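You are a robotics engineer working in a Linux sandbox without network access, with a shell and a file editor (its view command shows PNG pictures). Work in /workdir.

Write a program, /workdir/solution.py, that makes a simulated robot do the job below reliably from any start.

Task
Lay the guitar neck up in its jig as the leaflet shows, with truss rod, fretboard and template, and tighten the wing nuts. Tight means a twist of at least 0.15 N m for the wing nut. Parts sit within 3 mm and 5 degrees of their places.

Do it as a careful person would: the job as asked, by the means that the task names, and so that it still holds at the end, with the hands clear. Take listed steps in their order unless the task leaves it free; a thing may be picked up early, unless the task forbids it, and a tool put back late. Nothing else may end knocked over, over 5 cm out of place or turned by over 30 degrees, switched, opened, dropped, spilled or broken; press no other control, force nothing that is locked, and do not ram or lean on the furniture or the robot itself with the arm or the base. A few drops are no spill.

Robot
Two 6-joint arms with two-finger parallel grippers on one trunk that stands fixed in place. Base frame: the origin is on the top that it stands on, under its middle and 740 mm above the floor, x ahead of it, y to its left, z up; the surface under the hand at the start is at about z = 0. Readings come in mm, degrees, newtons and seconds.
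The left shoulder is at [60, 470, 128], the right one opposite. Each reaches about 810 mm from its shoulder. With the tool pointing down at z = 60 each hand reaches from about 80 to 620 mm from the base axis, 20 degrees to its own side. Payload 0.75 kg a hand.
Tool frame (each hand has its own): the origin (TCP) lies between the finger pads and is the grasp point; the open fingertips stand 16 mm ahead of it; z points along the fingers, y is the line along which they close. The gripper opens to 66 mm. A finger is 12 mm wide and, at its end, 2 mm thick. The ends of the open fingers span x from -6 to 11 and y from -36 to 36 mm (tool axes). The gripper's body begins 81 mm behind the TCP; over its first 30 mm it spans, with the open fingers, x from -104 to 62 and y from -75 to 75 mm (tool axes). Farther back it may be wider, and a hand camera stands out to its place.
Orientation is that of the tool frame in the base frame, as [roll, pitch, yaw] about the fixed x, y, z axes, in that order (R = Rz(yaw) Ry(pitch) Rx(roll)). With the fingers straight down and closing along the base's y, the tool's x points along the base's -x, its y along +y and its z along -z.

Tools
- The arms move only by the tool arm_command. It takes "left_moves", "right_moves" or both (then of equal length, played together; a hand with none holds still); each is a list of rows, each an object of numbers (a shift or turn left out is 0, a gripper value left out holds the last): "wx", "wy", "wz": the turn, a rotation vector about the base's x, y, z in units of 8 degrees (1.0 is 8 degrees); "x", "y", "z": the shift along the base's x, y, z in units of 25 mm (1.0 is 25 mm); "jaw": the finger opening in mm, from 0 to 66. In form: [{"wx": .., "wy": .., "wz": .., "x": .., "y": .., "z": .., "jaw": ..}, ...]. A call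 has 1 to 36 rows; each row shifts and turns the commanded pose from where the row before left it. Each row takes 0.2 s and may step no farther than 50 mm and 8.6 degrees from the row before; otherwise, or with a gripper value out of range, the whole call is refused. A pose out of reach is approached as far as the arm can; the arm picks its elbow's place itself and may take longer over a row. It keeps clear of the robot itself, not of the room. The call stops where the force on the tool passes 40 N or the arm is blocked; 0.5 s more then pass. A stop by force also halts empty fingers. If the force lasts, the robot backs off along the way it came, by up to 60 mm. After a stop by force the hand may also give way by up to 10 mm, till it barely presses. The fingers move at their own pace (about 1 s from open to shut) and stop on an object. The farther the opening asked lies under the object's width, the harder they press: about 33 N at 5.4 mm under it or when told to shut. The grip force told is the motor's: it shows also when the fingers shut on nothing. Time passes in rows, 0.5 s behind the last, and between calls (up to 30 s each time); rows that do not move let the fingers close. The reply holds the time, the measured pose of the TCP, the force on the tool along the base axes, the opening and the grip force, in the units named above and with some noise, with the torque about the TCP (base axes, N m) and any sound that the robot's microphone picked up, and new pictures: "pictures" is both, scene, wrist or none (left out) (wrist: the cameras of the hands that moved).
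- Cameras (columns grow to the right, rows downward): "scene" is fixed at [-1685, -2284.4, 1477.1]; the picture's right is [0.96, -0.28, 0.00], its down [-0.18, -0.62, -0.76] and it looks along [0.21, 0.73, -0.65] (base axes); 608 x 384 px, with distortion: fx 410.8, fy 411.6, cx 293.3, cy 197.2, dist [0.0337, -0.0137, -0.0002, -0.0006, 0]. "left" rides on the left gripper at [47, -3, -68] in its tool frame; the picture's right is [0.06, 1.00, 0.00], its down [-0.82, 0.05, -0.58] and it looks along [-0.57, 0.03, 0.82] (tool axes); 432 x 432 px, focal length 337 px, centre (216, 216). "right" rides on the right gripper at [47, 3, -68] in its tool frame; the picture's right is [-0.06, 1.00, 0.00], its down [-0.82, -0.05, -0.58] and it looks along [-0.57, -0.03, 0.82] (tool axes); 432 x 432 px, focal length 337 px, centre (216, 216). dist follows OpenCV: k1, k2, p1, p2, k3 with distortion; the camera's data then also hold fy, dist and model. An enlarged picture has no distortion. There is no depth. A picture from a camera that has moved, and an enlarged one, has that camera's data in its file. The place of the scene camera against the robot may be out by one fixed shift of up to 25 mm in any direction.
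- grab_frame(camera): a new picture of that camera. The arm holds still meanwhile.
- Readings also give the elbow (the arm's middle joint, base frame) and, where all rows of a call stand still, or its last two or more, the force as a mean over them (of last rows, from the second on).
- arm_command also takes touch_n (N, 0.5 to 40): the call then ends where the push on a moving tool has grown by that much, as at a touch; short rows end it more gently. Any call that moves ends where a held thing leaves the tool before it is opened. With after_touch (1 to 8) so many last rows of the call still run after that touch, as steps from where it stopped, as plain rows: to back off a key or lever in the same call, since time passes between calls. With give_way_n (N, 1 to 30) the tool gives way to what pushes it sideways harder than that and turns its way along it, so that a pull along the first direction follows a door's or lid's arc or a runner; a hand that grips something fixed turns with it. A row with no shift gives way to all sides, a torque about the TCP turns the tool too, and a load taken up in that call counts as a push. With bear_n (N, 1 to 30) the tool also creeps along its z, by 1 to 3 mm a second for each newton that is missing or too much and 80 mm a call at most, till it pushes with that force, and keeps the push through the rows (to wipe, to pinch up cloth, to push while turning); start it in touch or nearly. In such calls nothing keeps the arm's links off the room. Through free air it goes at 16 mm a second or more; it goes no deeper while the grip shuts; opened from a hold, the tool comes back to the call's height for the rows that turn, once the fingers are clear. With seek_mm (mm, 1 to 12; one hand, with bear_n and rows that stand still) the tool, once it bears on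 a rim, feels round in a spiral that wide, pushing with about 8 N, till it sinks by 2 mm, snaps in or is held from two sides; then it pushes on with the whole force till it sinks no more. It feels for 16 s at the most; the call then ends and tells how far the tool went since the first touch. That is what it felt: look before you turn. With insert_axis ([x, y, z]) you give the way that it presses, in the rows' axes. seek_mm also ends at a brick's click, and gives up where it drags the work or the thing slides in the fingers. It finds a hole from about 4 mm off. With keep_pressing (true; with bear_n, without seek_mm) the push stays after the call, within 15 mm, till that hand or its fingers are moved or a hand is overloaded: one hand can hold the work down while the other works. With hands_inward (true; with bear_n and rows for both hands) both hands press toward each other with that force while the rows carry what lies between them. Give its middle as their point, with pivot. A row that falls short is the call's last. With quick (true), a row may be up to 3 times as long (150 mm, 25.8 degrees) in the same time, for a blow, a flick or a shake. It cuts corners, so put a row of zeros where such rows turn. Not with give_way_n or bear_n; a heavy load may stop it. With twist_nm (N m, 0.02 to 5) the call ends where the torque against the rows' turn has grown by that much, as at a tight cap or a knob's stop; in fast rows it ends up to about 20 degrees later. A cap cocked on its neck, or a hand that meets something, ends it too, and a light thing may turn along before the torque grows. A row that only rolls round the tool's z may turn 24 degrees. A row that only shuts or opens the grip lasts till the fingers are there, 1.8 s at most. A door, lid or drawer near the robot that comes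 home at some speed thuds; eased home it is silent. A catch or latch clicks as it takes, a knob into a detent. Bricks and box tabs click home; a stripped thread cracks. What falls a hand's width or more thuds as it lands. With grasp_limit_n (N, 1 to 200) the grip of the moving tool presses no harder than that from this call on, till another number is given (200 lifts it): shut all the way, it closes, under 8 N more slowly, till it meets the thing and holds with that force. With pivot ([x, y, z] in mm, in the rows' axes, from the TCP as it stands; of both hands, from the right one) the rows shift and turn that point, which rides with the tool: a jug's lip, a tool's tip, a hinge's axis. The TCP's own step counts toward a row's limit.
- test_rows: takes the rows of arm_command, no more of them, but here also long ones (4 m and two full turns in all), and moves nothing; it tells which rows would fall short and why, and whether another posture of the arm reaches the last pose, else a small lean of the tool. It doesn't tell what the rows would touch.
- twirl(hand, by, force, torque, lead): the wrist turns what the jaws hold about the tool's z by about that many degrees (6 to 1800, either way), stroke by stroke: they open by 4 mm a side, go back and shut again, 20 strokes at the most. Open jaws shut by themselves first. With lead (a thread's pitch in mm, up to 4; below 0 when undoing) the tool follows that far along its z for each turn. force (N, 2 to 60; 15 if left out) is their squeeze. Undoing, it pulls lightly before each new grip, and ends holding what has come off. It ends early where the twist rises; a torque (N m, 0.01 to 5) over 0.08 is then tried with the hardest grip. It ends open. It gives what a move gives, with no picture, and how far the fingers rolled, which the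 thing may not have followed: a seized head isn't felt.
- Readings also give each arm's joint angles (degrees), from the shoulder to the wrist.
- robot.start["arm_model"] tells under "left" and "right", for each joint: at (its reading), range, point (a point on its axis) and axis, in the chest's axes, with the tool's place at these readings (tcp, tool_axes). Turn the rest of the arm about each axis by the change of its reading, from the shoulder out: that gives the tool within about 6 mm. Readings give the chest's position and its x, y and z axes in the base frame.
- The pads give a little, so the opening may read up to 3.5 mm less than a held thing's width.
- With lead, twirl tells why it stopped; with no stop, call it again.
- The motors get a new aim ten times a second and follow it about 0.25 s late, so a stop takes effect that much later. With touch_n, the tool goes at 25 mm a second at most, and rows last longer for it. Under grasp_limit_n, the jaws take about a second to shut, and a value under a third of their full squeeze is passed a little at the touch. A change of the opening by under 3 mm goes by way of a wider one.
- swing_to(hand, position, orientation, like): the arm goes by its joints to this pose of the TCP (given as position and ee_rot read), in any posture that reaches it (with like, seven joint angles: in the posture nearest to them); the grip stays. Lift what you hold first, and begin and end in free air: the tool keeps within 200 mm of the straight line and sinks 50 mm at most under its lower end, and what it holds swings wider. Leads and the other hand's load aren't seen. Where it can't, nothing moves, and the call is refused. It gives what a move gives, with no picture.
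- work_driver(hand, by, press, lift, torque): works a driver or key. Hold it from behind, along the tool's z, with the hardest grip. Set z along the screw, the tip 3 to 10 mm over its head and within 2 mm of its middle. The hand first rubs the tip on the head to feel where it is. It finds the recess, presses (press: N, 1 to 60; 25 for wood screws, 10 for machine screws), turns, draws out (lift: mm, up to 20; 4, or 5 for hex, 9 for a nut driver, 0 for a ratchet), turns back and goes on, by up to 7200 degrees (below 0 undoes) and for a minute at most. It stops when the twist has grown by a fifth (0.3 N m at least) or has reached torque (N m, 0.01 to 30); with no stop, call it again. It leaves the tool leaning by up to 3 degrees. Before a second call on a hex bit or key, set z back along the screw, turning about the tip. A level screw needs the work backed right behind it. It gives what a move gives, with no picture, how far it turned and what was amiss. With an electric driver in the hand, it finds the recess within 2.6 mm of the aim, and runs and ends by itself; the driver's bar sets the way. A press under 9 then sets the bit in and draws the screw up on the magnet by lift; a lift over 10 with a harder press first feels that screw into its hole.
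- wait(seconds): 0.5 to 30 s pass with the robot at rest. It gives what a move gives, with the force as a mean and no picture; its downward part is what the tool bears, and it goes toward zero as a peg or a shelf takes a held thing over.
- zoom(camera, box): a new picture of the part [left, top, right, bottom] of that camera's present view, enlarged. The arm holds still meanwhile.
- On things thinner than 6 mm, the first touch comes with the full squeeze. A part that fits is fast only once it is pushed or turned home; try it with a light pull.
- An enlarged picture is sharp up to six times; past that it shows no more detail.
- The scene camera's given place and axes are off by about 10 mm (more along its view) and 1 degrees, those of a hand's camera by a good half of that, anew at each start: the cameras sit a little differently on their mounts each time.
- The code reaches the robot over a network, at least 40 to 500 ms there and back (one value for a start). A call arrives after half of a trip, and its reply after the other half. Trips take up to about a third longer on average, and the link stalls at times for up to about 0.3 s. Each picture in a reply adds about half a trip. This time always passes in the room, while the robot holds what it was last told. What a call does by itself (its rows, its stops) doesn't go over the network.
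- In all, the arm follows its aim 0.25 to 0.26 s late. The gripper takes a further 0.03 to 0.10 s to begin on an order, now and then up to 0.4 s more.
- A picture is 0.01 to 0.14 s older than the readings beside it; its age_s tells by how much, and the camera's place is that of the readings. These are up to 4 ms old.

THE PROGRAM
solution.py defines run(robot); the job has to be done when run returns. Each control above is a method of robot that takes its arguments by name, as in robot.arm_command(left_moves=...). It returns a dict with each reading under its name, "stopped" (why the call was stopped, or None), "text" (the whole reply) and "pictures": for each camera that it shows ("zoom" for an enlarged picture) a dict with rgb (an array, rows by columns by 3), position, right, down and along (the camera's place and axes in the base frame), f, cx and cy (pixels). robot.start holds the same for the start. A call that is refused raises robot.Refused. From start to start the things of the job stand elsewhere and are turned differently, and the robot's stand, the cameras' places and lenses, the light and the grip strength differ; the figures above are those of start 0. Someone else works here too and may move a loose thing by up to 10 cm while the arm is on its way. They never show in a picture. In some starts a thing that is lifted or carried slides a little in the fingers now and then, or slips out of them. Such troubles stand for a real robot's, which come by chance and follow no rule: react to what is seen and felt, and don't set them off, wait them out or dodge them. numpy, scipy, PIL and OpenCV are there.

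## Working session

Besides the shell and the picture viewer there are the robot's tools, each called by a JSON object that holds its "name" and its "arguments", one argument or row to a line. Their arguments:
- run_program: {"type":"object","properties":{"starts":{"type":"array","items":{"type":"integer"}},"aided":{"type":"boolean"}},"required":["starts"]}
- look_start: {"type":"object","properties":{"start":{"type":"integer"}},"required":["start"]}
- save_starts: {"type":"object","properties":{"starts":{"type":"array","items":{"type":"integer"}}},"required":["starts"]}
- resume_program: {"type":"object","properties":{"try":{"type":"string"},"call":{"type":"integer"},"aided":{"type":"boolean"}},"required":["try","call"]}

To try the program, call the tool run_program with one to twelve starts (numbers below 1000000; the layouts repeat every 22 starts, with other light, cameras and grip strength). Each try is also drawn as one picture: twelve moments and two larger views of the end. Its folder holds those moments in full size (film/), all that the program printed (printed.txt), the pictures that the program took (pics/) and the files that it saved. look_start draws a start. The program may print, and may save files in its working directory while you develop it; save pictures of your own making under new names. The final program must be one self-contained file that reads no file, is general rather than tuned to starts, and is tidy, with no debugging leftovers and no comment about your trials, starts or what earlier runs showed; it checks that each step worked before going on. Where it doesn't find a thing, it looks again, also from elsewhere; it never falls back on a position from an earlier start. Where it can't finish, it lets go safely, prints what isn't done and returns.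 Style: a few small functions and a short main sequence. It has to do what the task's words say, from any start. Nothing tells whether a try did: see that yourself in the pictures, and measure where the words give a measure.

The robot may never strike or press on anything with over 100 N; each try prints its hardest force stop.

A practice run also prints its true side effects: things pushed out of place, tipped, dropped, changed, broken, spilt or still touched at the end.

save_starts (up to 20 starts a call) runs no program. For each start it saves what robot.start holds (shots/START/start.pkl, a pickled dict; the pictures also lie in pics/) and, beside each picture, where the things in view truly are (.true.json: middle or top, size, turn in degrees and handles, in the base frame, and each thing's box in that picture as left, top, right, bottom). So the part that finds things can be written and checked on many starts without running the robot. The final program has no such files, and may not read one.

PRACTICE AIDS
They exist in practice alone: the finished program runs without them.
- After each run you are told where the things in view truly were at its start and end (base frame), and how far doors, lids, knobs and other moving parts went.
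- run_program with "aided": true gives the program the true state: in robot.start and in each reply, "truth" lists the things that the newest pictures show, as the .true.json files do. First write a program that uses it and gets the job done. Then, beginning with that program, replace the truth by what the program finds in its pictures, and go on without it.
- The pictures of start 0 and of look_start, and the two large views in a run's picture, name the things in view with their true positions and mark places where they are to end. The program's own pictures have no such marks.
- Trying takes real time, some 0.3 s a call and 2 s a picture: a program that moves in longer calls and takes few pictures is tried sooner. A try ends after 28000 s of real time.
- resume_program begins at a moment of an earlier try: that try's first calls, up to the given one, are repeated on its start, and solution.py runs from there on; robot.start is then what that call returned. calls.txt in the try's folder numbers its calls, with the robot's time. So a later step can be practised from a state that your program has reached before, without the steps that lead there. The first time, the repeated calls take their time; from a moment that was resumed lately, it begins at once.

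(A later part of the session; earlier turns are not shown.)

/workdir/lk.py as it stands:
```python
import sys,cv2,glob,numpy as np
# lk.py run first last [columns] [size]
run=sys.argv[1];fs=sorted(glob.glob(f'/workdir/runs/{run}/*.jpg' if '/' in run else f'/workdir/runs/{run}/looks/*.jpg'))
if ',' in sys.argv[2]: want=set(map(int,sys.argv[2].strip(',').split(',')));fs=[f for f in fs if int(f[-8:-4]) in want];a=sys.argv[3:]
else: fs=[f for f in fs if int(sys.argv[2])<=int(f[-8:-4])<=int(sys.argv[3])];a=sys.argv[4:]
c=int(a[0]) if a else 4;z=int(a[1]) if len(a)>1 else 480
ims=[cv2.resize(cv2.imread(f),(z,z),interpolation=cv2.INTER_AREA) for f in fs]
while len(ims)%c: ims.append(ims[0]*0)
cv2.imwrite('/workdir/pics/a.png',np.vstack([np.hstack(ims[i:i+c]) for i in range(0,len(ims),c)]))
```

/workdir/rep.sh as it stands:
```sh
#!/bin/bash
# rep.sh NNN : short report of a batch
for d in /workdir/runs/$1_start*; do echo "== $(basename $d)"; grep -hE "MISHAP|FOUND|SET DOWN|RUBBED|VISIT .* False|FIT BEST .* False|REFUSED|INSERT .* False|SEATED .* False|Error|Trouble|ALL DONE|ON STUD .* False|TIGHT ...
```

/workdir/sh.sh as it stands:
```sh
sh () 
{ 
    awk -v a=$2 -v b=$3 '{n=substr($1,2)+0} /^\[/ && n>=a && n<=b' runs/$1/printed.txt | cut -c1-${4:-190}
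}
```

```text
.................................................................................................................................................................................................................................................................................................................................................................................................................................................................................................................................................................................................................................................................................................................................................................................................................................................................................................................................................................................................................................................................................................................................................................................................................................................................................................................................................................................................................................................................................................................................................................................................................................................................................................................................................................................................................................................................................................................................................................................................................................................................................................................................................................................................................................................................................................................................................................................................................................................................................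...............

start 48: the program ran to its end; ended at 1322 s after 807 calls; force stops 0; side effects: none; picture: runs/031_start48/film.png
truly, at the start (base frame, mm): routed neck blank middle [189.0, -27.0, 13.0], turned -90.0 degrees; truss rod middle [418.0, 136.0, 17.0], turned -89.0 degrees; locating pin middle [297.0, -469.0, 22.0], turned 88.0 degrees; drilled fretboard middle [481.0, 137.0, 15.0], turned -89.0 degrees; peghead template middle [459.0, -271.0, 15.0], turned -84.0 degrees; clamp bar middle [460.0, -140.0, 8.0], turned -92.0 degrees; clamp bar middle [573.0, -353.0, 8.0], turned -11.0 degrees; fretboard rest middle [456.0, 136.0, 6.0], turned -89.0 degrees; template rest middle [460.0, -270.0, 6.0], turned -84.0 degrees; pin block middle [275.0, -469.0, 9.0], turned -92.0 degrees; leaflet middle [646.0, 7.0, 133.0], turned -90.0 degrees
truly, at the end (base frame, mm): routed neck blank middle [318.0, -38.0, 31.0], turned -90.0 degrees; locating pin middle [304.0, -121.0, 43.0], turned 117.0 degrees; drilled fretboard middle [318.0, 55.0, 43.0], turned -90.0 degrees; peghead template middle [315.0, -269.0, 37.0], turned -90.0 degrees; clamp bar middle [318.0, 169.0, 54.0], turned -90.0 degrees; clamp bar middle [319.0, -29.0, 54.0], turned -90.0 degrees; wing nut middle [272.0, -30.0, 71.0], turned -88.0 degrees; pin block middle [278.0, -468.0, 9.0], turned -92.0 degrees; upper cross brace middle [318.0, 505.0, 8.0], turned 0.0 degrees; lower cross brace middle [318.0, 555.0, 8.0], turned 0.0 degrees; template rest middle [460.0, -270.0, 6.0], turned -84.0 degrees; straight brace middle [468.0, 520.0, 8.0], turned -90.0 degrees; fretboard rest middle [456.0, 136.0, 6.0], turned -89.0 degrees
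1] M [-0.07, -0.1, 0.0] w 53.9
[806 1320s] CHECKPOINT TIGHT nut 1 True cpu 56
[806 1320s] ALL DONE
.............................................................................................................................................................................................................................................................................................................................................................................................................................................................................................................................................................................................................................................................................................................................................................................................................................................................................................................................................................................................................................................................................................................................................................................................................................................................................................................................................................................................................................................................................................................................................................................................................................................................................................................................................................................................................................................................................................................................................................................................................................................................................................................................................................................................................................................................................................................................................................................................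...................................................................................................

start 49: the program ran to its end; ended at 1461 s after 762 calls; force stops 0; side effects: none; picture: runs/031_start49/film.png
truly, at the start (base frame, mm): routed neck blank middle [192.0, -41.0, 13.0], turned -77.0 degrees; truss rod middle [467.0, 241.0, 17.0], turned -88.0 degrees; locating pin middle [412.0, -349.0, 22.0], turned 96.0 degrees; drilled fretboard middle [530.0, 243.0, 15.0], turned -88.0 degrees; peghead template middle [550.0, -289.0, 15.0], turned -105.0 degrees; clamp bar middle [504.0, -66.0, 8.0], turned -89.0 degrees; clamp bar middle [511.0, -127.0, 8.0], turned -99.0 degrees; fretboard rest middle [505.0, 242.0, 6.0], turned -88.0 degrees; pin block middle [390.0, -351.0, 9.0], turned -84.0 degrees; template rest middle [551.0, -288.0, 6.0], turned -105.0 degrees; leaflet middle [696.0, 55.0, 133.0], turned -88.0 degrees
truly, at the end (base frame, mm): routed neck blank middle [368.0, 63.0, 31.0], turned -90.0 degrees; drilled fretboard middle [368.0, 156.0, 43.0], turned -90.0 degrees; peghead template middle [367.0, -168.0, 37.0], turned -90.0 degrees; clamp bar middle [368.0, 270.0, 54.0], turned 91.0 degrees; clamp bar middle [367.0, 69.0, 54.0], turned -90.0 degrees; wing nut middle [322.0, 70.0, 71.0], turned 123.0 degrees; wing nut middle [414.0, 70.0, 71.0], turned -105.0 degrees; pin block middle [389.0, -351.0, 9.0], turned -84.0 degrees; upper cross brace middle [368.0, 605.0, 8.0], turned 0.0 degrees; lower cross brace middle [368.0, 655.0, 8.0], turned 0.0 degrees; fretboard rest middle [505.0, 242.0, 6.0], turned -88.0 degrees; template rest middle [551.0, -288.0, 6.0], turned -105.0 degrees; string pack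 middle [318.0, -710.0, 9.0], turned -93.0 degrees; straight brace middle [518.0, 620.0, 8.0], turned -90.0 degrees
] M [-0.11, 0.01, 0.03] w 53.9
[761 1458s] CHECKPOINT TIGHT nut 2 True cpu 52
[761 1458s] ALL DONE
.........................................................................................................................................................................................................................................................................................................................................................................................................................................................................................................................................................................................................................................................................................................................................................................................................................................................................................................................................................................................................................................................................................................................................................................................................................................................................................................................................................................................................................................................................................................................................................................................................................................................................................................................................................................................................................................................................................................................................................................................................................................................................................................................................................................................................................................................................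.......................................................................................................................................................................................................................

start 50: the program ran to its end; ended at 1312 s after 706 calls; force stops 0; side effects: none; picture: runs/031_start50/film.png
truly, at the start (base frame, mm): routed neck blank middle [182.0, -6.0, 13.0], turned -97.0 degrees; truss rod middle [455.0, 321.0, 17.0], turned -89.0 degrees; locating pin middle [333.0, -261.0, 22.0], turned 115.0 degrees; locating pin middle [373.0, -242.0, 22.0], turned 115.0 degrees; drilled fretboard middle [518.0, 322.0, 15.0], turned -89.0 degrees; peghead template middle [498.0, -146.0, 15.0], turned -114.0 degrees; clamp bar middle [506.0, 34.0, 8.0], turned -94.0 degrees; clamp bar middle [520.0, -16.0, 8.0], turned -84.0 degrees; template rest middle [499.0, -145.0, 6.0], turned -114.0 degrees; pin block middle [353.0, -252.0, 9.0], turned -65.0 degrees; fretboard rest middle [493.0, 321.0, 6.0], turned -89.0 degrees; leaflet middle [699.0, 166.0, 133.0], turned -90.0 degrees
truly, at the end (base frame, mm): routed neck blank middle [368.0, 163.0, 31.0], turned -90.0 degrees; locating pin middle [383.0, 465.0, 43.0], turned -60.0 degrees; drilled fretboard middle [368.0, 256.0, 43.0], turned -90.0 degrees; peghead template middle [367.0, -67.0, 37.0], turned -90.0 degrees; clamp bar middle [368.0, 369.0, 54.0], turned -90.0 degrees; clamp bar middle [367.0, 169.0, 54.0], turned -90.0 degrees; wing nut middle [322.0, 170.0, 71.0], turned 130.0 degrees; wing nut middle [322.0, 370.0, 71.0], turned -59.0 degrees; pin block middle [353.0, -251.0, 9.0], turned -65.0 degrees; string pack middle [318.0, -610.0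, 9.0], turned -93.0 degrees; fretboard rest middle [493.0, 321.0, 6.0], turned -89.0 degrees; upper cross brace middle [368.0, 705.0, 8.0], turned 0.0 degrees; template rest middle [499.0, -145.0, 6.0], turned -114.0 degrees; leaflet middle [507.0, -720.0, 133.0], turned -90.0 degrees; lower cross brace middle [368.0, 755.0, 8.0], turned 0.0 degrees
M [-0.08, -0.03, -0.03] w 53.2
[705 1310s] CHECKPOINT TIGHT nut 0 True cpu 44
[705 1310s] ALL DONE
............................................................................................................................................................................................................................................................................................................................................................................................................................................................................................................................................................................................................................................................................................................................................................................................................................................................................................................................................................................................................................................................................................................................................................................................................................................................................................................................................................................................................................................................................................................................................................................................................................................................................................................................................................................................................................................................................................................................................................................................................................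....................................................................................................................................................................................................................................................................................................................................................................................................................................................................

start 51: the program ran to its end; ended at 1363 s after 742 calls; force stops 0; side effects: none; picture: runs/031_start51/film.png
truly, at the start (base frame, mm): routed neck blank middle [215.0, 145.0, 13.0], turned -93.0 degrees; truss rod middle [468.0, 236.0, 17.0], turned -88.0 degrees; drilled fretboard middle [531.0, 238.0, 15.0], turned -88.0 degrees; peghead template middle [560.0, -281.0, 15.0], turned -69.0 degrees; clamp bar middle [517.0, -70.0, 8.0], turned -87.0 degrees; clamp bar middle [510.0, -116.0, 8.0], turned -89.0 degrees; wing nut middle [315.0, 472.0, 9.0], turned -160.0 degrees; wing nut middle [476.0, 554.0, 9.0], turned 173.0 degrees; wing nut middle [358.0, 540.0, 9.0], turned 12.0 degrees; wing nut middle [295.0, 530.0, 9.0], turned 149.0 degrees; fretboard rest middle [506.0, 237.0, 6.0], turned -88.0 degrees; pin block middle [233.0, -302.0, 9.0], turned -115.0 degrees; leaflet middle [691.0, 51.0, 133.0], turned -91.0 degrees
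truly, at the end (base frame, mm): routed neck blank middle [368.0, 63.0, 31.0], turned -90.0 degrees; drilled fretboard middle [367.0, 155.0, 43.0], turned -90.0 degrees; peghead template middle [367.0, -167.0, 37.0], turned -90.0 degrees; clamp bar middle [368.0, 270.0, 55.0], turned -91.0 degrees; clamp bar middle [368.0, 69.0, 54.0], turned -90.0 degrees; wing nut middle [414.0, 270.0, 70.0], turned 35.0 degrees; wing nut middle [322.0, 70.0, 71.0], turned -101.0 degrees; pin block middle [234.0, -301.0, 9.0], turned -113.0 degrees; upper cross brace middle [368.0, 605.0, 8.0], turned 0.0 degrees; lower cross brace middle [368.0, 655.0, 8.0], turned 0.0 degrees; fretboard rest middle [506.0, 237.0, 6.0], turned -88.0 degrees; string pack middle [318.0, -710.0, 9.0], turned -93.0 degrees; template rest middle [560.0, -279.0, 6.0], turned -69.0 degrees; straight brace middle [518.0, 620.0, 8.0], turned -90.0 degrees
 fit_nuts
    raise Trouble(f'not tight: {", ".join(loose)}')
<run_path>.Trouble: not tight: nut 1
........................................................................................................................................................................................................................................................................................................................................................................................................................................................................................................................................................................................................................................................................................................................................................................................................................................................................................................................................................................................................................................................................................................................................................................................................................................................................................................................................................................................................................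........................................................................................................................................................................................................................................................................................................................................................................................................................................................................................................................................................................................................................................................................................................................................................................................................................................................................................................................................................................................................................................................................

start 52: the program ran to its end; ended at 892 s after 601 calls; force stops 0; side effects: none; picture: runs/031_start52/film.png
truly, at the start (base frame, mm): routed neck blank middle [171.0, -18.0, 13.0], turned 94.0 degrees; truss rod middle [461.0, 125.0, 17.0], turned -88.0 degrees; drilled fretboard middle [524.0, 127.0, 15.0], turned -88.0 degrees; peghead template middle [568.0, -348.0, 15.0], turned -106.0 degrees; clamp bar middle [508.0, -162.0, 8.0], turned -93.0 degrees; clamp bar middle [513.0, -215.0, 8.0], turned -90.0 degrees; fretboard rest middle [499.0, 126.0, 6.0], turned -88.0 degrees; pin block middle [334.0, -463.0, 9.0], turned -80.0 degrees; template rest middle [569.0, -348.0, 6.0], turned -106.0 degrees; leaflet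 middle [697.0, -8.0, 133.0], turned -91.0 degrees
truly, at the end (base frame, mm): routed neck blank middle [367.0, -37.0, 31.0], turned -90.0 degrees; truss rod middle [367.0, 61.0, 39.0], turned -90.0 degrees; locating pin middle [312.0, -466.0, 22.0], turned 100.0 degrees; locating pin middle [356.0, -459.0, 22.0], turned 100.0 degrees; drilled fretboard middle [524.0, 127.0, 15.0], turned -88.0 degrees; peghead template middle [568.0, -348.0, 15.0], turned -106.0 degrees; clamp bar middle [508.0, -162.0, 8.0], turned -93.0 degrees; clamp bar middle [513.0, -215.0, 8.0], turned -90.0 degrees; pin block middle [334.0, -463.0, 9.0], turned -80.0 degrees; upper cross brace middle [368.0, 505.0, 8.0], turned 0.0 degrees; lower cross brace middle [368.0, 555.0, 8.0], turned 0.0 degrees; template rest middle [569.0, -348.0, 6.0], turned -106.0 degrees; fretboard rest middle [499.0, 126.0, 6.0], turned -88.0 degrees
in persist
    raise Trouble(f'{part} {mishap}') from None
<run_path>.Trouble: rod is out of reach
...........................................................................................................................................................................................................................................................................................................................................................................................................................................................................................................................................................................................................................................................................................................................................................................................................................................................................................................................................................................................................................................................................................................................................................................................................................................................................................................................................................................................................................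.....................................................................................................................................................................................................................................................................................................................................................................................................................................................................................................................................................................................................................................................................................................................................................................................................................................................................................................................................................................................................................................................................

start 53: the program ran to its end; ended at 1287 s after 771 calls; force stops 0; side effects: none; picture: runs/031_start53/film.png
truly, at the start (base frame, mm): routed neck blank middle [151.0, -5.0, 13.0], turned 96.0 degrees; truss rod middle [474.0, 150.0, 17.0], turned -93.0 degrees; drilled fretboard middle [536.0, 146.0, 15.0], turned -93.0 degrees; peghead template middle [555.0, -386.0, 15.0], turned -115.0 degrees; clamp bar middle [507.0, -117.0, 8.0], turned -92.0 degrees; clamp bar middle [507.0, -194.0, 8.0], turned -84.0 degrees; wing nut middle [301.0, 410.0, 9.0], turned -162.0 degrees; wing nut middle [341.0, 456.0, 9.0], turned 33.0 degrees; fretboard rest middle [511.0, 147.0, 6.0], turned -93.0 degrees; pin block middle [340.0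, -484.0, 9.0], turned -63.0 degrees; leaflet middle [692.0, -30.0, 133.0], turned -90.0 degrees; template rest middle [556.0, -385.0, 6.0], turned -115.0 degrees
truly, at the end (base frame, mm): routed neck blank middle [367.0, -38.0, 31.0], turned -90.0 degrees; drilled fretboard middle [367.0, 56.0, 43.0], turned -90.0 degrees; peghead template middle [366.0, -268.0, 37.0], turned -90.0 degrees; clamp bar middle [367.0, 170.0, 54.0], turned 90.0 degrees; clamp bar middle [369.0, -30.0, 54.0], turned -90.0 degrees; wing nut middle [414.0, 170.0, 71.0], turned -61.0 degrees; wing nut middle [322.0, -30.0, 71.0], turned -51.0 degrees; pin block middle [342.0, -483.0, 9.0], turned -63.0 degrees; upper cross brace middle [368.0, 505.0, 8.0], turned 0.0 degrees; lower cross brace middle [368.0, 555.0, 8.0], turned 0.0 degrees; straight brace middle [518.0, 520.0, 8.0], turned -90.0 degrees; template rest middle [556.0, -385.0, 6.0], turned -115.0 degrees; fretboard rest middle [511.0, 147.0, 6.0], turned -93.0 degrees
] M [-0.06, -0.06, 0.1] w 54.1
[770 1285s] CHECKPOINT TIGHT nut 2 True cpu 51
[770 1285s] ALL DONE
...................................................................................................................................................................................................................................................................................................................................................................................................................................................................................................................................................................................................................................................................................................................................................................................................................................................................................................................................................................................................................................................................................................................................................................................................................................................................................................................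.............................................................................................................................................................................................................................................................................................................................................................................................................................................................................................................................................................................................................................................................................................................................................................................................................................................................................................................................................................................................................................................................................................................................................................................

start 54: the program ran to its end; ended at 1452 s after 849 calls; force stops 0; side effects: none; picture: runs/031_start54/film.png
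truly, at the start (base frame, mm): routed neck blank middle [235.0, -42.0, 13.0], turned -91.0 degrees; truss rod middle [465.0, 125.0, 17.0], turned -86.0 degrees; drilled fretboard middle [528.0, 130.0, 15.0], turned -86.0 degrees; peghead template middle [492.0, -364.0, 15.0], turned -89.0 degrees; clamp bar middle [495.0, -182.0, 8.0], turned -130.0 degrees; clamp bar middle [611.0, -349.0, 8.0], turned 174.0 degrees; pin block middle [298.0, -468.0, 9.0], turned -73.0 degrees; fretboard rest middle [503.0, 128.0, 6.0], turned -86.0 degrees; leaflet middle [692.0, -30.0, 133.0], turned -90.0 degrees
truly, at the end (base frame, mm): routed neck blank middle [368.0, -38.0, 31.0], turned -90.0 degrees; drilled fretboard middle [368.0, 56.0, 43.0], turned -90.0 degrees; peghead template middle [366.0, -268.0, 37.0], turned -90.0 degrees; clamp bar middle [367.0, 170.0, 54.0], turned -91.0 degrees; clamp bar middle [369.0, -30.0, 54.0], turned -90.0 degrees; wing nut middle [322.0, -30.0, 71.0], turned -119.0 degrees; wing nut middle [414.0, -30.0, 71.0], turned 29.0 degrees; pin block middle [300.0, -467.0, 9.0], turned -73.0 degrees; upper cross brace middle [368.0, 505.0, 8.0], turned 0.0 degrees; lower cross brace middle [368.0, 555.0, 8.0], turned 0.0 degrees; template rest middle [493.0, -363.0, 6.0], turned -89.0 degrees; straight brace middle [518.0, 520.0, 8.0], turned -90.0 degrees; fretboard rest middle [503.0, 128.0, 6.0], turned -86.0 degrees
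 M [0.07, -0.05, -0.02] w 54.3
[848 1450s] CHECKPOINT TIGHT nut 2 True cpu 68
[848 1450s] ALL DONE
.............................................................................................................................................................................................................................................................................................................................................................................................................................................................................................................................................................................................................................................................................................................................................................................................................................................................................................................................................................................................................................................................................................................................................................................................................................................................................................................................................................................................................................................................................................................................................................................................................................................................................................................................................................................................................................................................................................................................................................................................................................................................................................................................................................................................................................................................................................................................................................................................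...................................................................................................

start 55: the program ran to its end; ended at 1526 s after 802 calls; force stops 0; side effects: none; picture: runs/031_start55/film.png
truly, at the start (base frame, mm): routed neck blank middle [231.0, -6.0, 13.0], turned -90.0 degrees; truss rod middle [481.0, 157.0, 17.0], turned -90.0 degrees; locating pin middle [405.0, -450.0, 22.0], turned 106.0 degrees; drilled fretboard middle [544.0, 157.0, 15.0], turned -90.0 degrees; peghead template middle [556.0, -362.0, 15.0], turned -112.0 degrees; clamp bar middle [515.0, -162.0, 8.0], turned -82.0 degrees; clamp bar middle [506.0, -230.0, 8.0], turned -87.0 degrees; pin block middle [384.0, -456.0, 9.0], turned -74.0 degrees; template rest middle [557.0, -361.0, 6.0], turned -112.0 degrees; fretboard rest middle [519.0, 157.0, 6.0], turned -90.0 degrees; leaflet middle [692.0, -30.0, 133.0], turned -90.0 degrees
truly, at the end (base frame, mm): routed neck blank middle [368.0, -37.0, 31.0], turned -90.0 degrees; drilled fretboard middle [368.0, 55.0, 43.0], turned -90.0 degrees; peghead template middle [367.0, -267.0, 37.0], turned -90.0 degrees; clamp bar middle [367.0, 169.0, 54.0], turned 90.0 degrees; clamp bar middle [369.0, -30.0, 54.0], turned -90.0 degrees; wing nut middle [322.0, -30.0, 71.0], turned 118.0 degrees; wing nut middle [414.0, -30.0, 71.0], turned 0.0 degrees; pin block middle [388.0, -455.0, 9.0], turned -74.0 degrees; upper cross brace middle [368.0, 505.0, 8.0], turned 0.0 degrees; lower cross brace middle [368.0, 555.0, 8.0], turned 0.0 degrees; template rest middle [557.0, -361.0, 6.0], turned -112.0 degrees; fretboard rest middle [519.0, 157.0, 6.0], turned -90.0 degrees
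 M [0.11, -0.06, -0.07] w 53.3
[801 1523s] CHECKPOINT TIGHT nut 0 True cpu 54
[801 1523s] ALL DONE
.............................................................................................................................................................................................................................................................................................................................................................................................................................................................................................................................................................................................................................................................................................................................................................................................................................................................................................................................................................................................................................................................................................................................................................................................................................................................................................................................................................................................................................................................................................................................................................................................................................................................................................................................................................................................................................................................................................................................................................................................................................................................................................................................................................................................................................................................................................................................................................................................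...................................................................................................

start 56: the program ran to its end; ended at 1318 s after 767 calls; force stops 1, the hardest at 40 N; side effects: none; picture: runs/031_start56/film.png
truly, at the start (base frame, mm): routed neck blank middle [155.0, 73.0, 13.0], turned 81.0 degrees; truss rod middle [467.0, 124.0, 17.0], turned -85.0 degrees; locating pin middle [378.0, -461.0, 22.0], turned 84.0 degrees; drilled fretboard middle [530.0, 129.0, 15.0], turned -85.0 degrees; peghead template middle [502.0, -356.0, 15.0], turned -90.0 degrees; clamp bar middle [489.0, -189.0, 8.0], turned 18.0 degrees; clamp bar middle [658.0, -300.0, 8.0], turned 155.0 degrees; pin block middle [400.0, -463.0, 9.0], turned -96.0 degrees; fretboard rest middle [505.0, 127.0, 6.0], turned -85.0 degrees; template rest middle [503.0, -355.0, 6.0], turned -90.0 degrees; leaflet middle [698.0, 9.0, 133.0], turned -89.0 degrees
truly, at the end (base frame, mm): routed neck blank middle [367.0, -37.0, 31.0], turned -90.0 degrees; drilled fretboard middle [367.0, 55.0, 43.0], turned -90.0 degrees; peghead template middle [366.0, -268.0, 37.0], turned -90.0 degrees; clamp bar middle [367.0, 170.0, 54.0], turned -90.0 degrees; clamp bar middle [369.0, -31.0, 54.0], turned 90.0 degrees; wing nut middle [414.0, -30.0, 71.0], turned -171.0 degrees; wing nut middle [322.0, -30.0, 71.0], turned 120.0 degrees; upper cross brace middle [368.0, 505.0, 8.0], turned 0.0 degrees; pin block middle [403.0, -464.0, 9.0], turned -96.0 degrees; lower cross brace middle [368.0, 555.0, 8.0], turned 0.0 degrees; template rest middle [503.0, -355.0, 6.0], turned -90.0 degrees; fretboard rest middle [505.0, 127.0, 6.0], turned -85.0 degrees
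4] M [0.05, 0.0, -0.08] w 54.3
[766 1316s] CHECKPOINT TIGHT nut 3 True cpu 55
[766 1316s] ALL DONE
.............................................................................................................................................................................................................................................................................................................................................................................................................................................................................................................................................................................................................................................................................................................................................................................................................................................................................................................................................................................................................................................................................................................................................................................................................................................................................................................................................................................................................................................................................................................................................................................................................................................................................................................................................................................................................................................................................................................................................................................................................................................................................................................................................................................................................................................................................................................................................................................................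...................................................................................................
```

```bash
cd /workdir; ./rep.sh 031 | grep -v "SET DOWN \(pin 0\|bar\|nut\)" | awk '/start47|start52/{c=0} {c++; if (c<34) print}' | cut -c1-130
```

```text
== 031_start45
[77 119s] MISHAP Slipped slips from the fingers in arrive < <genexpr> < send < settle < come_over < line_up < lower_into < put_in 
[87 132s] SEATED rod False [ 0.02  0.23  4.93 -0.06  1.35 -0.02]
[98 155s] RUBBED
[105 162s] SEATED rod False [0.01 0.38 4.77 0.55 1.27 0.11]
[114 181s] RUBBED
[121 189s] SEATED rod False [0.02 0.3  4.84 0.53 1.24 0.1 ]
[129 206s] RUBBED
[136 214s] SEATED rod False [0.01 0.36 4.61 0.53 1.28 0.11]
[136 214s] MISHAP Mishap does not lie right in fit_rod
[144 226s] FOUND AGAIN rod (362.4,231.2,34.7 yaw -89.91 tilt 1.29) TRUE rod [367.0, 229.0, 40.0] yaw -90.0 tilt 1 z [30.0, 49.0]
[150 233s] SEATED rod False [0.01 0.35 4.63 0.49 1.28 0.1 ]
[158 250s] RUBBED
[165 258s] SEATED rod False [0.01 0.36 4.69 0.51 1.27 0.1 ]
[173 276s] RUBBED
[180 283s] SEATED rod False [0.02 0.33 4.72 0.51 1.25 0.08]
[190 304s] RUBBED
[197 311s] SEATED rod False [0.01 0.39 4.52 0.51 1.26 0.1 ]
[205 324s] FOUND AGAIN rod (362.6,234.5,35.1 yaw -89.96 tilt 1.17) TRUE rod [367.0, 232.0, 40.0] yaw -90.0 tilt 1 z [30.0, 50.0]
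[859 1533s] ALL DONE
== 031_start46
[48 79s] INSERT neck False [-0.92 -0.13  4.14 -0.02  0.19 -0.12]
[184 284s] INSERT pin 1 False [-0.78  0.13  8.85 -0.08  0.23 -0.11]
[713 1302s] ALL DONE
== 031_start47
[68 98s] INSERT neck False [ 1.67  2.39  6.38  0.28 -0.18 -0.05]
[119 174s] INSERT rod False [ 0.21 -1.07  9.39 -0.35 -0.01  0.11]
[145 219s] SEATED rod False [ 0.01  0.54  5.19 -0.25  1.3  -0.01]
[157 240s] RUBBED
[164 246s] SEATED rod False [ 0.02  1.06  3.75 -0.36  1.16 -0.16]
[174 265s] RUBBED
[181 272s] SEATED rod False [ 0.02  0.99  3.82 -0.37  1.19 -0.15]
[190 288s] RUBBED
[197 295s] SEATED rod False [ 0.02  0.98  3.53 -0.37  1.2  -0.14]
[197 295s] MISHAP Mishap does not lie right in fit_rod
[205 306s] FOUND AGAIN rod (364.3,159.2,38.5 yaw -89.86 tilt 1.00) TRUE rod [368.0, 160.0, 39.0] yaw -90.0 tilt 91 z [29.0, 49.0]
[211 312s] SEATED rod False [ 0.02  0.91  3.62 -0.36  1.24 -0.13]
[220 329s] RUBBED
[227 335s] SEATED rod False [ 0.02  0.85  3.51 -0.38  1.24 -0.13]
[237 354s] RUBBED
[244 360s] SEATED rod False [ 0.02  0.83  3.58 -0.36  1.25 -0.13]
[253 377s] RUBBED
[260 384s] SEATED rod False [ 0.02  0.84  3.55 -0.34  1.24 -0.14]
[268 394s] FOUND AGAIN rod (363.8,160.4,39.2 yaw -89.89 tilt 0.84) TRUE rod [368.0, 161.0, 39.0] yaw -90.0 tilt 91 z [29.0, 49.0]
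[276 404s] MISHAP Slipped slips from the fingers in arrive < <genexpr> < send < set_jaw < take < fetch < pick_for < put_in < fit_r
[276 404s] MISHAP Mishap cannot be gripped in take < fetch < pick_for < put_in < fit_rod
[287 418s] FOUND AGAIN rod (364.6,159.3,38.2 yaw -89.85 tilt 1.05) TRUE rod [369.0, 160.0, 39.0] yaw -90.0 tilt 91 z [29.0, 49.0]
[293 424s] SEATED rod False [ 0.02  0.95  3.89 -0.37  1.22 -0.16]
[304 444s] RUBBED
[311 452s] SEATED rod False [ 0.02  0.89  3.8  -0.36  1.26 -0.14]
[319 468s] RUBBED
[326 476s] SEATED rod False [ 0.02  0.89  3.73 -0.38  1.26 -0.15]
[335 493s] RUBBED
[342 500s] SEATED rod False [ 0.02  0.88  3.76 -0.36  1.26 -0.14]
[350 511s] FOUND AGAIN rod (364.4,160.0,37.9 yaw -89.93 tilt 0.76) TRUE rod [368.0, 161.0, 39.0] yaw -90.0 tilt 91 z [28.0, 49.0]
[362 525s] MISHAP Slipped slips from the fingers in arrive < <genexpr> < send < set_jaw < take < fetch < pick_for < put_in < fit_r
[362 525s] MISHAP Mishap cannot be gripped in take < fetch < pick_for < put_in < fit_rod
== 031_start52
[85 123s] INSERT rod False [ 0.72  0.1  10.61  0.01 -0.18  0.23]
[110 168s] SEATED rod False [0. 0. 0. 0. 0. 0.]
[110 168s] MISHAP Mishap does not lie right in fit_rod
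[120 184s] FOUND AGAIN rod (370.4,67.5,35.9 yaw -89.31 tilt 1.46) TRUE rod [367.0, 64.0, 39.0] yaw -90.0 tilt 1 z [30.0, 49.0]
[126 191s] SEATED rod False [0. 0. 0. 0. 0. 0.]
[136 207s] FOUND AGAIN rod (370.1,67.7,36.7 yaw -89.30 tilt 1.40) TRUE rod [367.0, 64.0, 39.0] yaw -90.0 tilt 1 z [30.0, 49.0]
[160 233s] INSERT rod False [ 1.33  0.21 10.8   0.37 -0.43  0.01]
[186 280s] SEATED rod False [-2.05 -0.01  5.03 -0.38  1.85  0.38]
[196 298s] RUBBED
[203 305s] SEATED rod False [-0.31  0.6   3.2  -0.88  1.24 -0.15]
[214 326s] RUBBED
[221 333s] SEATED rod False [-0.02  0.52  3.42 -0.9   1.21 -0.19]
[232 353s] RUBBED
[239 360s] SEATED rod False [ 0.    0.29  4.05 -0.06  1.25 -0.13]
[239 360s] MISHAP Mishap does not lie right in fit_rod
[249 375s] FOUND AGAIN rod (371.9,65.5,27.9 yaw -89.56 tilt 0.14) TRUE rod [367.0, 61.0, 39.0] yaw -90.0 tilt 89 z [28.0, 49.0]
[255 382s] SEATED rod False [ 0.    0.29  4.1  -0.07  1.25 -0.12]
[264 398s] RUBBED
[271 406s] SEATED rod False [0. 0. 0. 0. 0. 0.]
[281 421s] FOUND AGAIN rod (371.7,65.0,27.9 yaw -89.51 tilt 0.07) TRUE rod [367.0, 61.0, 39.0] yaw -90.0 tilt 89 z [28.0, 49.0]
[281 421s] MISHAP Mishap is out of reach in pick_for < put_in < fit_rod
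[291 434s] FOUND AGAIN rod (370.2,64.9,38.0 yaw -89.50 tilt 1.51) TRUE rod [367.0, 61.0, 39.0] yaw -90.0 tilt 89 z [28.0, 49.0]
[297 441s] SEATED rod False [ 0.15  1.18  2.7  -0.21  1.21 -0.21]
[306 458s] RUBBED
[313 465s] SEATED rod False [ 0.01  0.5   3.7  -0.62  1.21 -0.19]
[323 484s] RUBBED
[330 492s] SEATED rod False [ 0.01  0.29  4.13 -0.08  1.24 -0.12]
[338 507s] RUBBED
[345 514s] SEATED rod False [-0.06  0.72  3.3  -0.45  1.21 -0.21]
[355 529s] FOUND AGAIN rod (369.8,65.3,38.2 yaw -89.39 tilt 1.66) TRUE rod [367.0, 61.0, 39.0] yaw -90.0 tilt 89 z [28.0, 49.0]
[366 544s] MISHAP Slipped slips from the fingers in arrive < <genexpr> < send < set_jaw < take < fetch < pick_for < put_in < fit_r
[366 544s] MISHAP Mishap cannot be gripped in take < fetch < pick_for < put_in < fit_rod
```

```bash
cd /workdir; . ./sh.sh; grep -n "INSERT rod" runs/031_start47/printed.txt runs/031_start52/printed.txt; sh 031_start47 80 135 175 | grep -v "settle\|relook"
```

```text
runs/031_start47/printed.txt:102:[119 174s] INSERT rod False [ 0.21 -1.07  9.39 -0.35 -0.01  0.11]
runs/031_start47/printed.txt:119:[135 207s] INSERT rod True [ 3.2   4.38  7.98 -1.11  0.05 -1.35]
runs/031_start52/printed.txt:82:[85 123s] INSERT rod False [ 0.72  0.1  10.61  0.01 -0.18  0.23]
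runs/031_start52/printed.txt:98:[100 155s] INSERT rod True [-4.59 -3.68  7.94  1.3  -0.88  0.5 ]
runs/031_start52/printed.txt:176:[160 233s] INSERT rod False [ 1.33  0.21 10.8   0.37 -0.43  0.01]
runs/031_start52/printed.txt:192:[176 267s] INSERT rod True [-0.86 -1.24  6.49 -0.91 -0.06 -0.1 ]
[82 113s] lower 8.2 tool [364.4   30.79  47.55] give [-0.18  0.2   3.81 -0.02 -0.18 -0.22] F [3.5, -3.2, 8.2] M [0.27, 0.42, -0.17] w 51.1
[83 114s] lower 2.3 tool [364.4   30.77  47.65] give [-0.18  0.19  6.16 -0.13 -0.27 -0.22] F [2.2, -1.8, 9.8] M [0.27, 0.49, -0.17] w 51.1
[84 128s] NOTE arm_command stopped in row 2 (left hand): it sank and bears again, or is held from two sides; the commanded pose is now the measured one the left tool went sinc
[84 128s] SOUGHT tool [365.59  34.38  41.26] give [0. 0. 0. 0. 0. 0.] F [3.1, -2.9, 2.4] M [0.26, 0.29, -0.02] w 51.1
[84 128s] INSERT neck True [-2.61  2.76  1.4   3.96 -2.11 -0.1 ]
[85 129s] jaw 66 tool [366.01  33.57  41.35] give [ 0.39 -0.8   0.12 -0.21 -0.19 -0.  ] F [1.2, -3.6, 1.0] M [0.08, 0.03, -0.02] w 66.2
[86 131s] lift 45.0 tool [367.85  33.05  89.3 ] give [ -3.02   1.46 -14.67   1.21   0.76   0.08] F [0.4, -0.5, -4.2] M [-0.06, -0.01, 0.06] w 66.2
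[89 134s] look left jig:0.69 neck:1.00 rod:1.00 board:0.87 template:1.00 bar 0:0.78 bar 1:1.00
[89 134s]     TRUE neck [367.0, 63.0, 31.0] yaw -90.0 tilt 0 z [18.0, 44.0] est (363.8,62.0,18.1 yaw -89.72 tilt 0.06)
[89 134s] found at neck [ 0.35 -0.32  0.37  0.01  0.07  0.04]
[89 134s] SEATED neck True [ 0.41 -0.17  0.03  0.02  0.01  0.  ]
[89 134s] CHECKPOINT neck cpu 15
[89 134s] plan rod (469.5,229.8,12.0 yaw -92.49 tilt 0.00) ('left', 5.8, '(1.0,0.0,21.0 yaw 0.00 tilt 0.00)', '(363.5,156.2,29.8 yaw -89.75 tilt 0.01)')
[92 138s] look left jig:0.60 neck:0.98 rod:1.00 board:0.98 template:1.00 bar 0:1.00 bar 1:1.00
[92 138s]     TRUE rod [474.0, 229.0, 17.0] yaw -93.0 tilt 0 z [12.0, 21.0] est (467.6,230.1,12.0 yaw -92.23 tilt 0.00)
[93 140s] jaw 24 tool [468.23 229.79 151.95] give [-2.78  0.51  2.37  0.23 -0.1   0.33] F [-4.4, 3.7, -1.7] M [0.01, 0.08, 0.01] w 24.5
[95 141s] look left jig:0.63 neck:0.66 rod:1.00 board:0.90 bar 1:0.89
[95 141s]     TRUE rod [474.0, 229.0, 17.0] yaw -93.0 tilt 0 z [12.0, 21.0] est (468.8,230.5,12.0 yaw -92.39 tilt 0.00)
[100 149s] lower 9.7 tool [468.01 229.62  32.72] give [-0.9   0.2  -0.47 -0.02 -0.07  0.18] F [1.3, 1.0, 1.9] M [0.04, 0.04, -0.07] w 24.5
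[100 149s] close in True [-0.08  0.66 -0.28  0.15  0.03  0.26]
[101 151s] jaw 0 tool [467.41 229.1   31.85] give [-1.49 -0.3  -1.38 -0.01  0.03  0.08] F [0.7, 0.4, 4.3] M [-0.09, 0.0, -0.1] w 5.4
[102 153s] lift 45.0 tool [466.21 228.97  74.04] give [ -7.53   0.62 -19.01   1.12   2.39  -0.05] F [-0.1, -1.6, -4.0] M [-0.02, -0.05, 0.04] w 5.4
[102 153s] TAKEN rod
[103 153s] look left jig:0.82 neck:0.47 rod:1.00 board:0.89 bar 1:0.10 rod in hand moved [-0.32 -0.01 -1.23 -0.77  0.85  0.02]
[103 153s]     TRUE rod [469.0, 230.0, 58.0] yaw -93.0 tilt 1 z [53.0, 63.0] est (463.8,226.9,54.3 yaw -92.39 tilt 1.13)
[105 156s] look left jig:1.00 neck:0.96 rod:0.99 rod in hand moved [-0.   -0.01 -0.79 -0.18 -0.43 -0.05]
[105 156s]     TRUE rod [361.0, 156.0, 123.0] yaw -90.0 tilt 2 z [118.0, 128.0] est (356.7,152.8,120.0 yaw -89.61 tilt 1.18)
[107 158s] look left jig:1.00 neck:0.96 rod:1.00 rod in hand moved [-0.03 -0.02 -1.01 -0.04  0.55 -0.03]
[107 158s]     TRUE rod [365.0, 158.0, 69.0] yaw -90.0 tilt 1 z [63.0, 75.0] est (360.1,154.1,67.2 yaw -89.47 tilt 0.84)
[110 160s] look right jig:0.85 neck:0.80 rod:1.00 board:1.00 bar 1:1.00 rod in hand moved [ 3.75 -0.12  2.94  0.25 -1.05  0.03]
[110 160s]     TRUE rod [364.0, 158.0, 68.0] yaw -90.0 tilt 1 z [62.0, 73.0] est (359.9,157.9,64.2 yaw -89.51 tilt 0.56)
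[112 163s] look left jig:0.95 neck:1.00 rod:1.00 rod in hand moved [ 0.44  0.19 -0.05  0.07  0.29 -0.07]
[112 163s]     TRUE rod [364.0, 154.0, 50.0] yaw -90.0 tilt 1 z [46.0, 55.0] est (359.4,154.2,46.0 yaw -89.68 tilt 0.41)
[113 163s] look right jig:0.76 neck:0.82 rod:0.50 board:1.00 bar 1:1.00 rod in hand moved [-0.55 -0.03  0.17  0.03 -0.14 -0.01]
[113 163s] look right jig:0.76 neck:0.82 rod:0.65 board:1.00 bar 1:1.00 rod in hand moved [-2.97  0.04  0.43 -0.08 -1.98  0.6 ]
[113 163s]     TRUE rod [364.0, 154.0, 50.0] yaw -90.0 tilt 1 z [45.0, 55.0] est (359.4,153.6,45.8 yaw -89.67 tilt 0.31)
[119 174s] lower 7.0 tool [362.3 152.3  60.4] give [-0.48 -0.35  4.03  0.    0.22  0.05] F [0.0, 1.0, 11.7] M [0.21, 0.2, 0.02] w 5.4
[119 174s] INSERT rod False [ 0.21 -1.07  9.39 -0.35 -0.01  0.11]
[120 175s] lift 25.0 tool [363.37 151.35  85.82] give [ -4.86   1.55 -14.86   1.43   1.71  -0.04] F [1.1, 0.0, -3.8] M [-0.07, 0.01, 0.01] w 5.4
[121 175s] look left jig:1.00 neck:0.97 rod:0.98 rod in hand moved [-0.04  0.03 -1.13 -0.13  1.56 -0.1 ]
[121 175s]     TRUE rod [365.0, 153.0, 70.0] yaw -90.0 tilt 1 z [64.0, 75.0] est (360.1,152.6,65.9 yaw -89.50 tilt 1.81)
[124 177s] look right jig:0.78 neck:0.79 rod:1.00 board:1.00 bar 1:1.00 rod in hand moved [-0.24 -0.07 -1.02  0.21 -1.42  0.04]
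[124 177s]     TRUE rod [365.0, 152.0, 70.0] yaw -90.0 tilt 1 z [65.0, 75.0] est (360.1,152.3,66.9 yaw -89.56 tilt 0.67)
[127 181s] look left jig:0.97 neck:1.00 rod:1.00 rod in hand moved [ 0.11  0.02 -0.31 -0.07  0.14 -0.01]
[127 181s]     TRUE rod [364.0, 154.0, 51.0] yaw -90.0 tilt 0 z [45.0, 56.0] est (359.6,154.0,48.1 yaw -89.92 tilt 0.40)
[128 181s] look right jig:0.77 neck:0.74 rod:0.33 board:1.00 bar 1:1.00 rod in hand moved [-0.   -0.   -0.01  0.    0.    0.  ]
[128 181s] look right jig:0.77 neck:0.74 rod:0.89 board:1.00 bar 1:1.00 rod in hand moved [-9.97  0.1   0.29 -0.13 -6.24  2.08]
[128 181s]     TRUE rod [364.0, 154.0, 50.0] yaw -90.0 tilt 0 z [45.0, 56.0] est (359.7,144.0,47.9 yaw -92.00 tilt 6.17)
[134 191s] lower 7.5 tool [364.39 160.21  59.92] give [ 0.48 -0.28  5.47 -0.35 -0.2   0.05] F [2.0, -2.0, 13.0] M [0.21, 0.14, -0.12] w 5.4
[135 207s] NOTE arm_command stopped in row 2 (left hand): it sank and bears again, or is held from two sides; the commanded pose is now the measured one the left tool went sin
[135 207s] SOUGHT tool [367.86 157.39  57.4 ] give [0. 0. 0. 0. 0. 0.] F [1.1, -1.9, 3.7] M [0.08, 0.05, -0.02] w 5.4
[135 207s] INSERT rod True [ 3.2   4.38  7.98 -1.11  0.05 -1.35]
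```

```bash
cd /workdir; . ./sh.sh; sh 031_start52 72 110 175 | grep -v "relook"; python3 lk.py 031_start47 110,113,124,128 4 480; cp pics/a.png pics/b.png; python3 lk.py 031_start52 76,79,90,93 4 480; ls runs/031_start52/looks | tr '\n' ' ' | cut -c1-600
```

```text
[73 109s] look left jig:1.00 neck:1.00 rod:0.99 rod in hand moved [ 0.   -0.12 -1.26  0.17 -0.16 -0.02]
[73 109s]     TRUE rod [370.0, 58.0, 66.0] yaw -90.0 tilt 1 z [61.0, 71.0] est (373.0,64.0,63.1 yaw -89.57 tilt 0.41)
[76 111s] look right jig:0.77 neck:0.77 rod:1.00 board:1.00 bar 1:1.00 rod in hand moved [-3.6  -0.03  1.91 -0.02 -0.19 -0.03]
[76 111s]     TRUE rod [370.0, 58.0, 65.0] yaw -90.0 tilt 1 z [60.0, 70.0] est (373.1,60.4,61.2 yaw -89.54 tilt 0.34)
[77 113s] settle left [ 0.58 -1.43  1.36 -0.02 -0.18 -0.07] lag [-0.28  0.35  0.52  0.04 -0.11 -0.48]
[78 113s] look left jig:0.74 neck:1.00 rod:1.00 rod in hand moved [ 0.03 -0.   -0.26  0.13  0.11 -0.  ]
[78 113s]     TRUE rod [370.0, 61.0, 50.0] yaw -90.0 tilt 1 z [45.0, 55.0] est (372.6,63.5,45.4 yaw -89.53 tilt 0.33)
[79 113s] look right jig:0.88 neck:0.81 rod:1.00 bar 1:1.00 rod in hand moved [ 0.02  0.09 -0.26 -0.06 -0.12 -0.03]
[79 113s]     TRUE rod [370.0, 61.0, 50.0] yaw -90.0 tilt 1 z [45.0, 55.0] est (372.7,63.5,45.7 yaw -89.50 tilt 0.24)
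[84 122s] settle left [ 0.43 -0.15 -0.22 -0.02 -0.19 -0.23] lag [-0.2   0.29  0.59 -0.04 -0.1  -0.42]
[85 123s] lower 8.2 tool [371.05  61.51  60.44] give [ 0.3  -0.75  5.94 -0.19 -0.1   0.12] F [0.7, -0.3, 13.3] M [0.26, 0.12, -0.08] w 5.4
[85 123s] INSERT rod False [ 0.72  0.1  10.61  0.01 -0.18  0.23]
[86 125s] lift 25.0 tool [372.27  60.56  83.45] give [ -4.13   1.06 -18.82   1.7    1.44   0.08] F [4.0, -4.6, -2.6] M [0.04, 0.03, 0.03] w 5.4
[87 125s] look left jig:1.00 neck:1.00 rod:1.00 rod in hand moved [-0.07 -0.07 -0.73  0.17  0.58 -0.01]
[87 125s]     TRUE rod [371.0, 57.0, 67.0] yaw -90.0 tilt 1 z [62.0, 73.0] est (374.4,60.2,64.3 yaw -89.36 tilt 0.57)
[90 126s] look right jig:0.85 neck:0.79 rod:1.00 board:1.00 bar 1:1.00 rod in hand moved [-0.29  0.01  0.07 -0.05 -0.35 -0.03]
[90 126s]     TRUE rod [372.0, 57.0, 68.0] yaw -90.0 tilt 1 z [63.0, 73.0] est (374.4,59.8,64.2 yaw -89.35 tilt 0.22)
[91 128s] settle left [ 0.18  0.03  1.22 -0.25 -0.08 -0.16] lag [-0.15  0.52  0.41 -0.13  0.11 -0.19]
[92 128s] look left jig:0.56 neck:1.00 rod:1.00 rod in hand moved [-0.06 -0.04 -0.34  0.05  0.03  0.02]
[92 128s]     TRUE rod [370.0, 60.0, 48.0] yaw -90.0 tilt 1 z [42.0, 54.0] est (372.8,62.0,45.0 yaw -89.50 tilt 0.40)
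[93 128s] look right jig:0.85 neck:0.82 rod:1.00 bar 1:1.00 rod in hand moved [ 0.19 -0.11  0.63  0.02  0.04  0.03]
[93 128s]     TRUE rod [370.0, 60.0, 48.0] yaw -90.0 tilt 1 z [42.0, 54.0] est (372.6,62.2,44.4 yaw -89.53 tilt 0.44)
[98 137s] settle left [-0.33  0.2   0.34  0.09 -0.03 -0.  ] lag [-0.23  0.33  0.68 -0.05 -0.22 -0.51]
[99 138s] lower 7.7 tool [371.61  61.25  60.7 ] give [ 0.37 -1.12  6.31 -0.24 -0.08  0.1 ] F [0.9, -0.8, 11.1] M [0.25, 0.14, -0.06] w 5.4
[100 155s] NOTE arm_command None the left tool went since the first touch: [-4.9, 6.2, -3.2]
[100 155s] SOUGHT tool [366.88  67.33  57.34] give [0. 0. 0. 0. 0. 0.] F [11.2, -10.1, 3.8] M [0.09, 0.0, -0.13] w 5.4
[100 155s] INSERT rod True [-4.59 -3.68  7.94  1.3  -0.88  0.5 ]
[101 157s] jaw 24 tool [368.49  67.63  57.94] give [ 1.6   0.31  0.61  0.01 -0.3   0.01] F [2.6, -2.2, 2.2] M [0.13, 0.04, -0.01] w 24.6
[102 159s] lift 45.0 tool [359.44  68.79 100.77] give [-14.09   2.89 -19.06   2.08   2.43  -0.09] F [1.0, -0.8, -4.4] M [-0.06, -0.06, -0.07] w 24.6
[106 164s] look left jig:0.74 neck:0.77 rod:0.03 board:0.83 template:0.09 bar 0:0.89 bar 1:1.00
[106 164s] look left jig:0.74 neck:0.77 rod:0.03 board:0.83 template:0.09 bar 0:0.89 bar 1:1.00
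[106 164s]     TRUE rod [367.0, 64.0, 39.0] yaw -90.0 tilt 1 z [30.0, 49.0] est (371.0,59.7,29.9 yaw -89.63 tilt 0.11)
[108 166s] look left jig:0.73 neck:0.96 rod:0.03 board:1.00 template:1.00 bar 0:0.76 bar 1:0.81
[108 166s] look left jig:0.73 neck:0.96 rod:0.03 board:1.00 template:1.00 bar 0:0.76 bar 1:0.81
[108 166s]     TRUE rod [367.0, 64.0, 39.0] yaw -90.0 tilt 1 z [30.0, 49.0] est (370.9,59.8,29.9 yaw -89.62 tilt 0.11)
[110 168s] look left jig:0.49 neck:0.70 rod:0.34 board:0.83 template:0.19 bar 0:0.47 bar 1:0.75
[110 168s] look left jig:0.49 neck:0.70 rod:0.16 board:0.83 template:0.19 bar 0:0.47 bar 1:0.75
[110 168s]     TRUE rod [367.0, 64.0, 39.0] yaw -90.0 tilt 1 z [30.0, 49.0] est (370.8,60.0,29.9 yaw -89.61 tilt 0.13)
[110 168s] SEATED rod False [0. 0. 0. 0. 0. 0.]
[110 168s] MISHAP Mishap does not lie right in fit_rod < persist < run < <module> < _run_code < _run_module_as_main
0024.jpg 0024.pkl 0026.jpg 0026.pkl 0032.jpg 0032.pkl 0035.jpg 0035.pkl 0037.jpg 0037.pkl 0039.jpg 0040.jpg 0040.pkl 0043.jpg 0043.pkl 0044.jpg 0044.pkl 0056.jpg 0056.pkl 0059.jpg 0059.pkl 0062.jpg 0062.pkl 0069.jpg 0069.pkl 0071.jpg 0071.pkl 0073.jpg 0073.pkl 0075.jpg 0076.jpg 0076.pkl 0078.jpg 0078.pkl 0079.jpg 0079.pkl 0087.jpg 0087.pkl 0089.jpg 0090.jpg 0090.pkl 0092.jpg 0092.pkl 0093.jpg 0093.pkl 0106.jpg 0106.pkl 0108.jpg 0108.pkl 0110.jpg 0110.pkl 0112.jpg 0112.pkl 0114.jpg 0114.pkl 0117.jpg 0117.pkl 0120.jpg 0122.jpg 0122.pkl 0124.jpg 0124.pkl 0126.jpg 0126.pkl 0128.jpg 0128.pkl 0130.j
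```

View /workdir/pics/b.png

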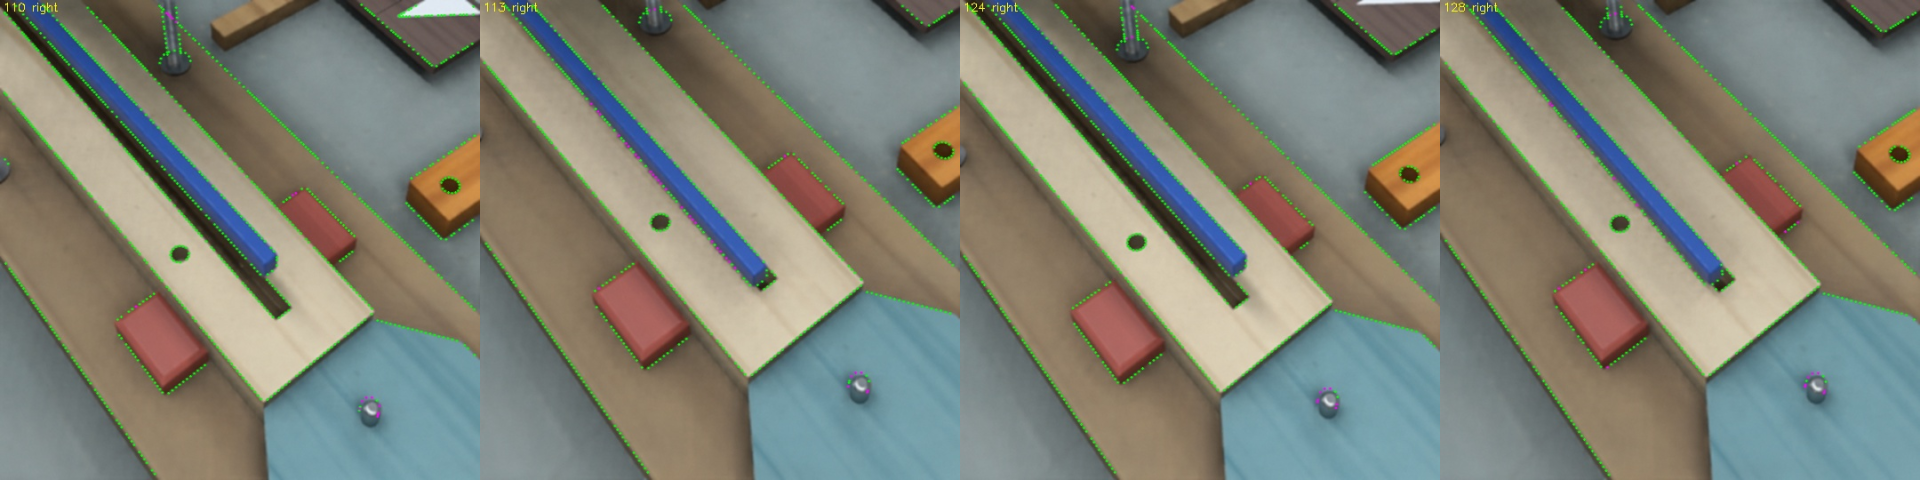

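```bash
cd /workdir; ls runs/031_start47/looks | grep jpg | tr '\n' ' ' | cut -c1-700; python3 lk.py 031_start47 139,141,145,199,201,203,205,270,272,274 5 380
```

```text
0046.jpg 0048.jpg 0054.jpg 0056.jpg 0058.jpg 0060.jpg 0061.jpg 0064.jpg 0065.jpg 0070.jpg 0072.jpg 0073.jpg 0075.jpg 0076.jpg 0089.jpg 0092.jpg 0095.jpg 0103.jpg 0105.jpg 0107.jpg 0109.jpg 0110.jpg 0112.jpg 0113.jpg 0121.jpg 0123.jpg 0124.jpg 0127.jpg 0128.jpg 0141.jpg 0143.jpg 0145.jpg 0160.jpg 0162.jpg 0164.jpg 0177.jpg 0179.jpg 0181.jpg 0193.jpg 0195.jpg 0197.jpg 0199.jpg 0201.jpg 0203.jpg 0205.jpg 0207.jpg 0209.jpg 0211.jpg 0223.jpg 0225.jpg 0227.jpg 0240.jpg 0242.jpg 0244.jpg 0256.jpg 0258.jpg 0260.jpg 0262.jpg 0264.jpg 0266.jpg 0268.jpg 0270.jpg 0273.jpg 0281.jpg 0283.jpg 0285.jpg 0287.jpg 0289.jpg 0291.jpg 0293.jpg 0307.jpg 0309.jpg 0311.jpg 0322.jpg 0324.jpg 0326.jpg 0338.jpg 0340.jp
```

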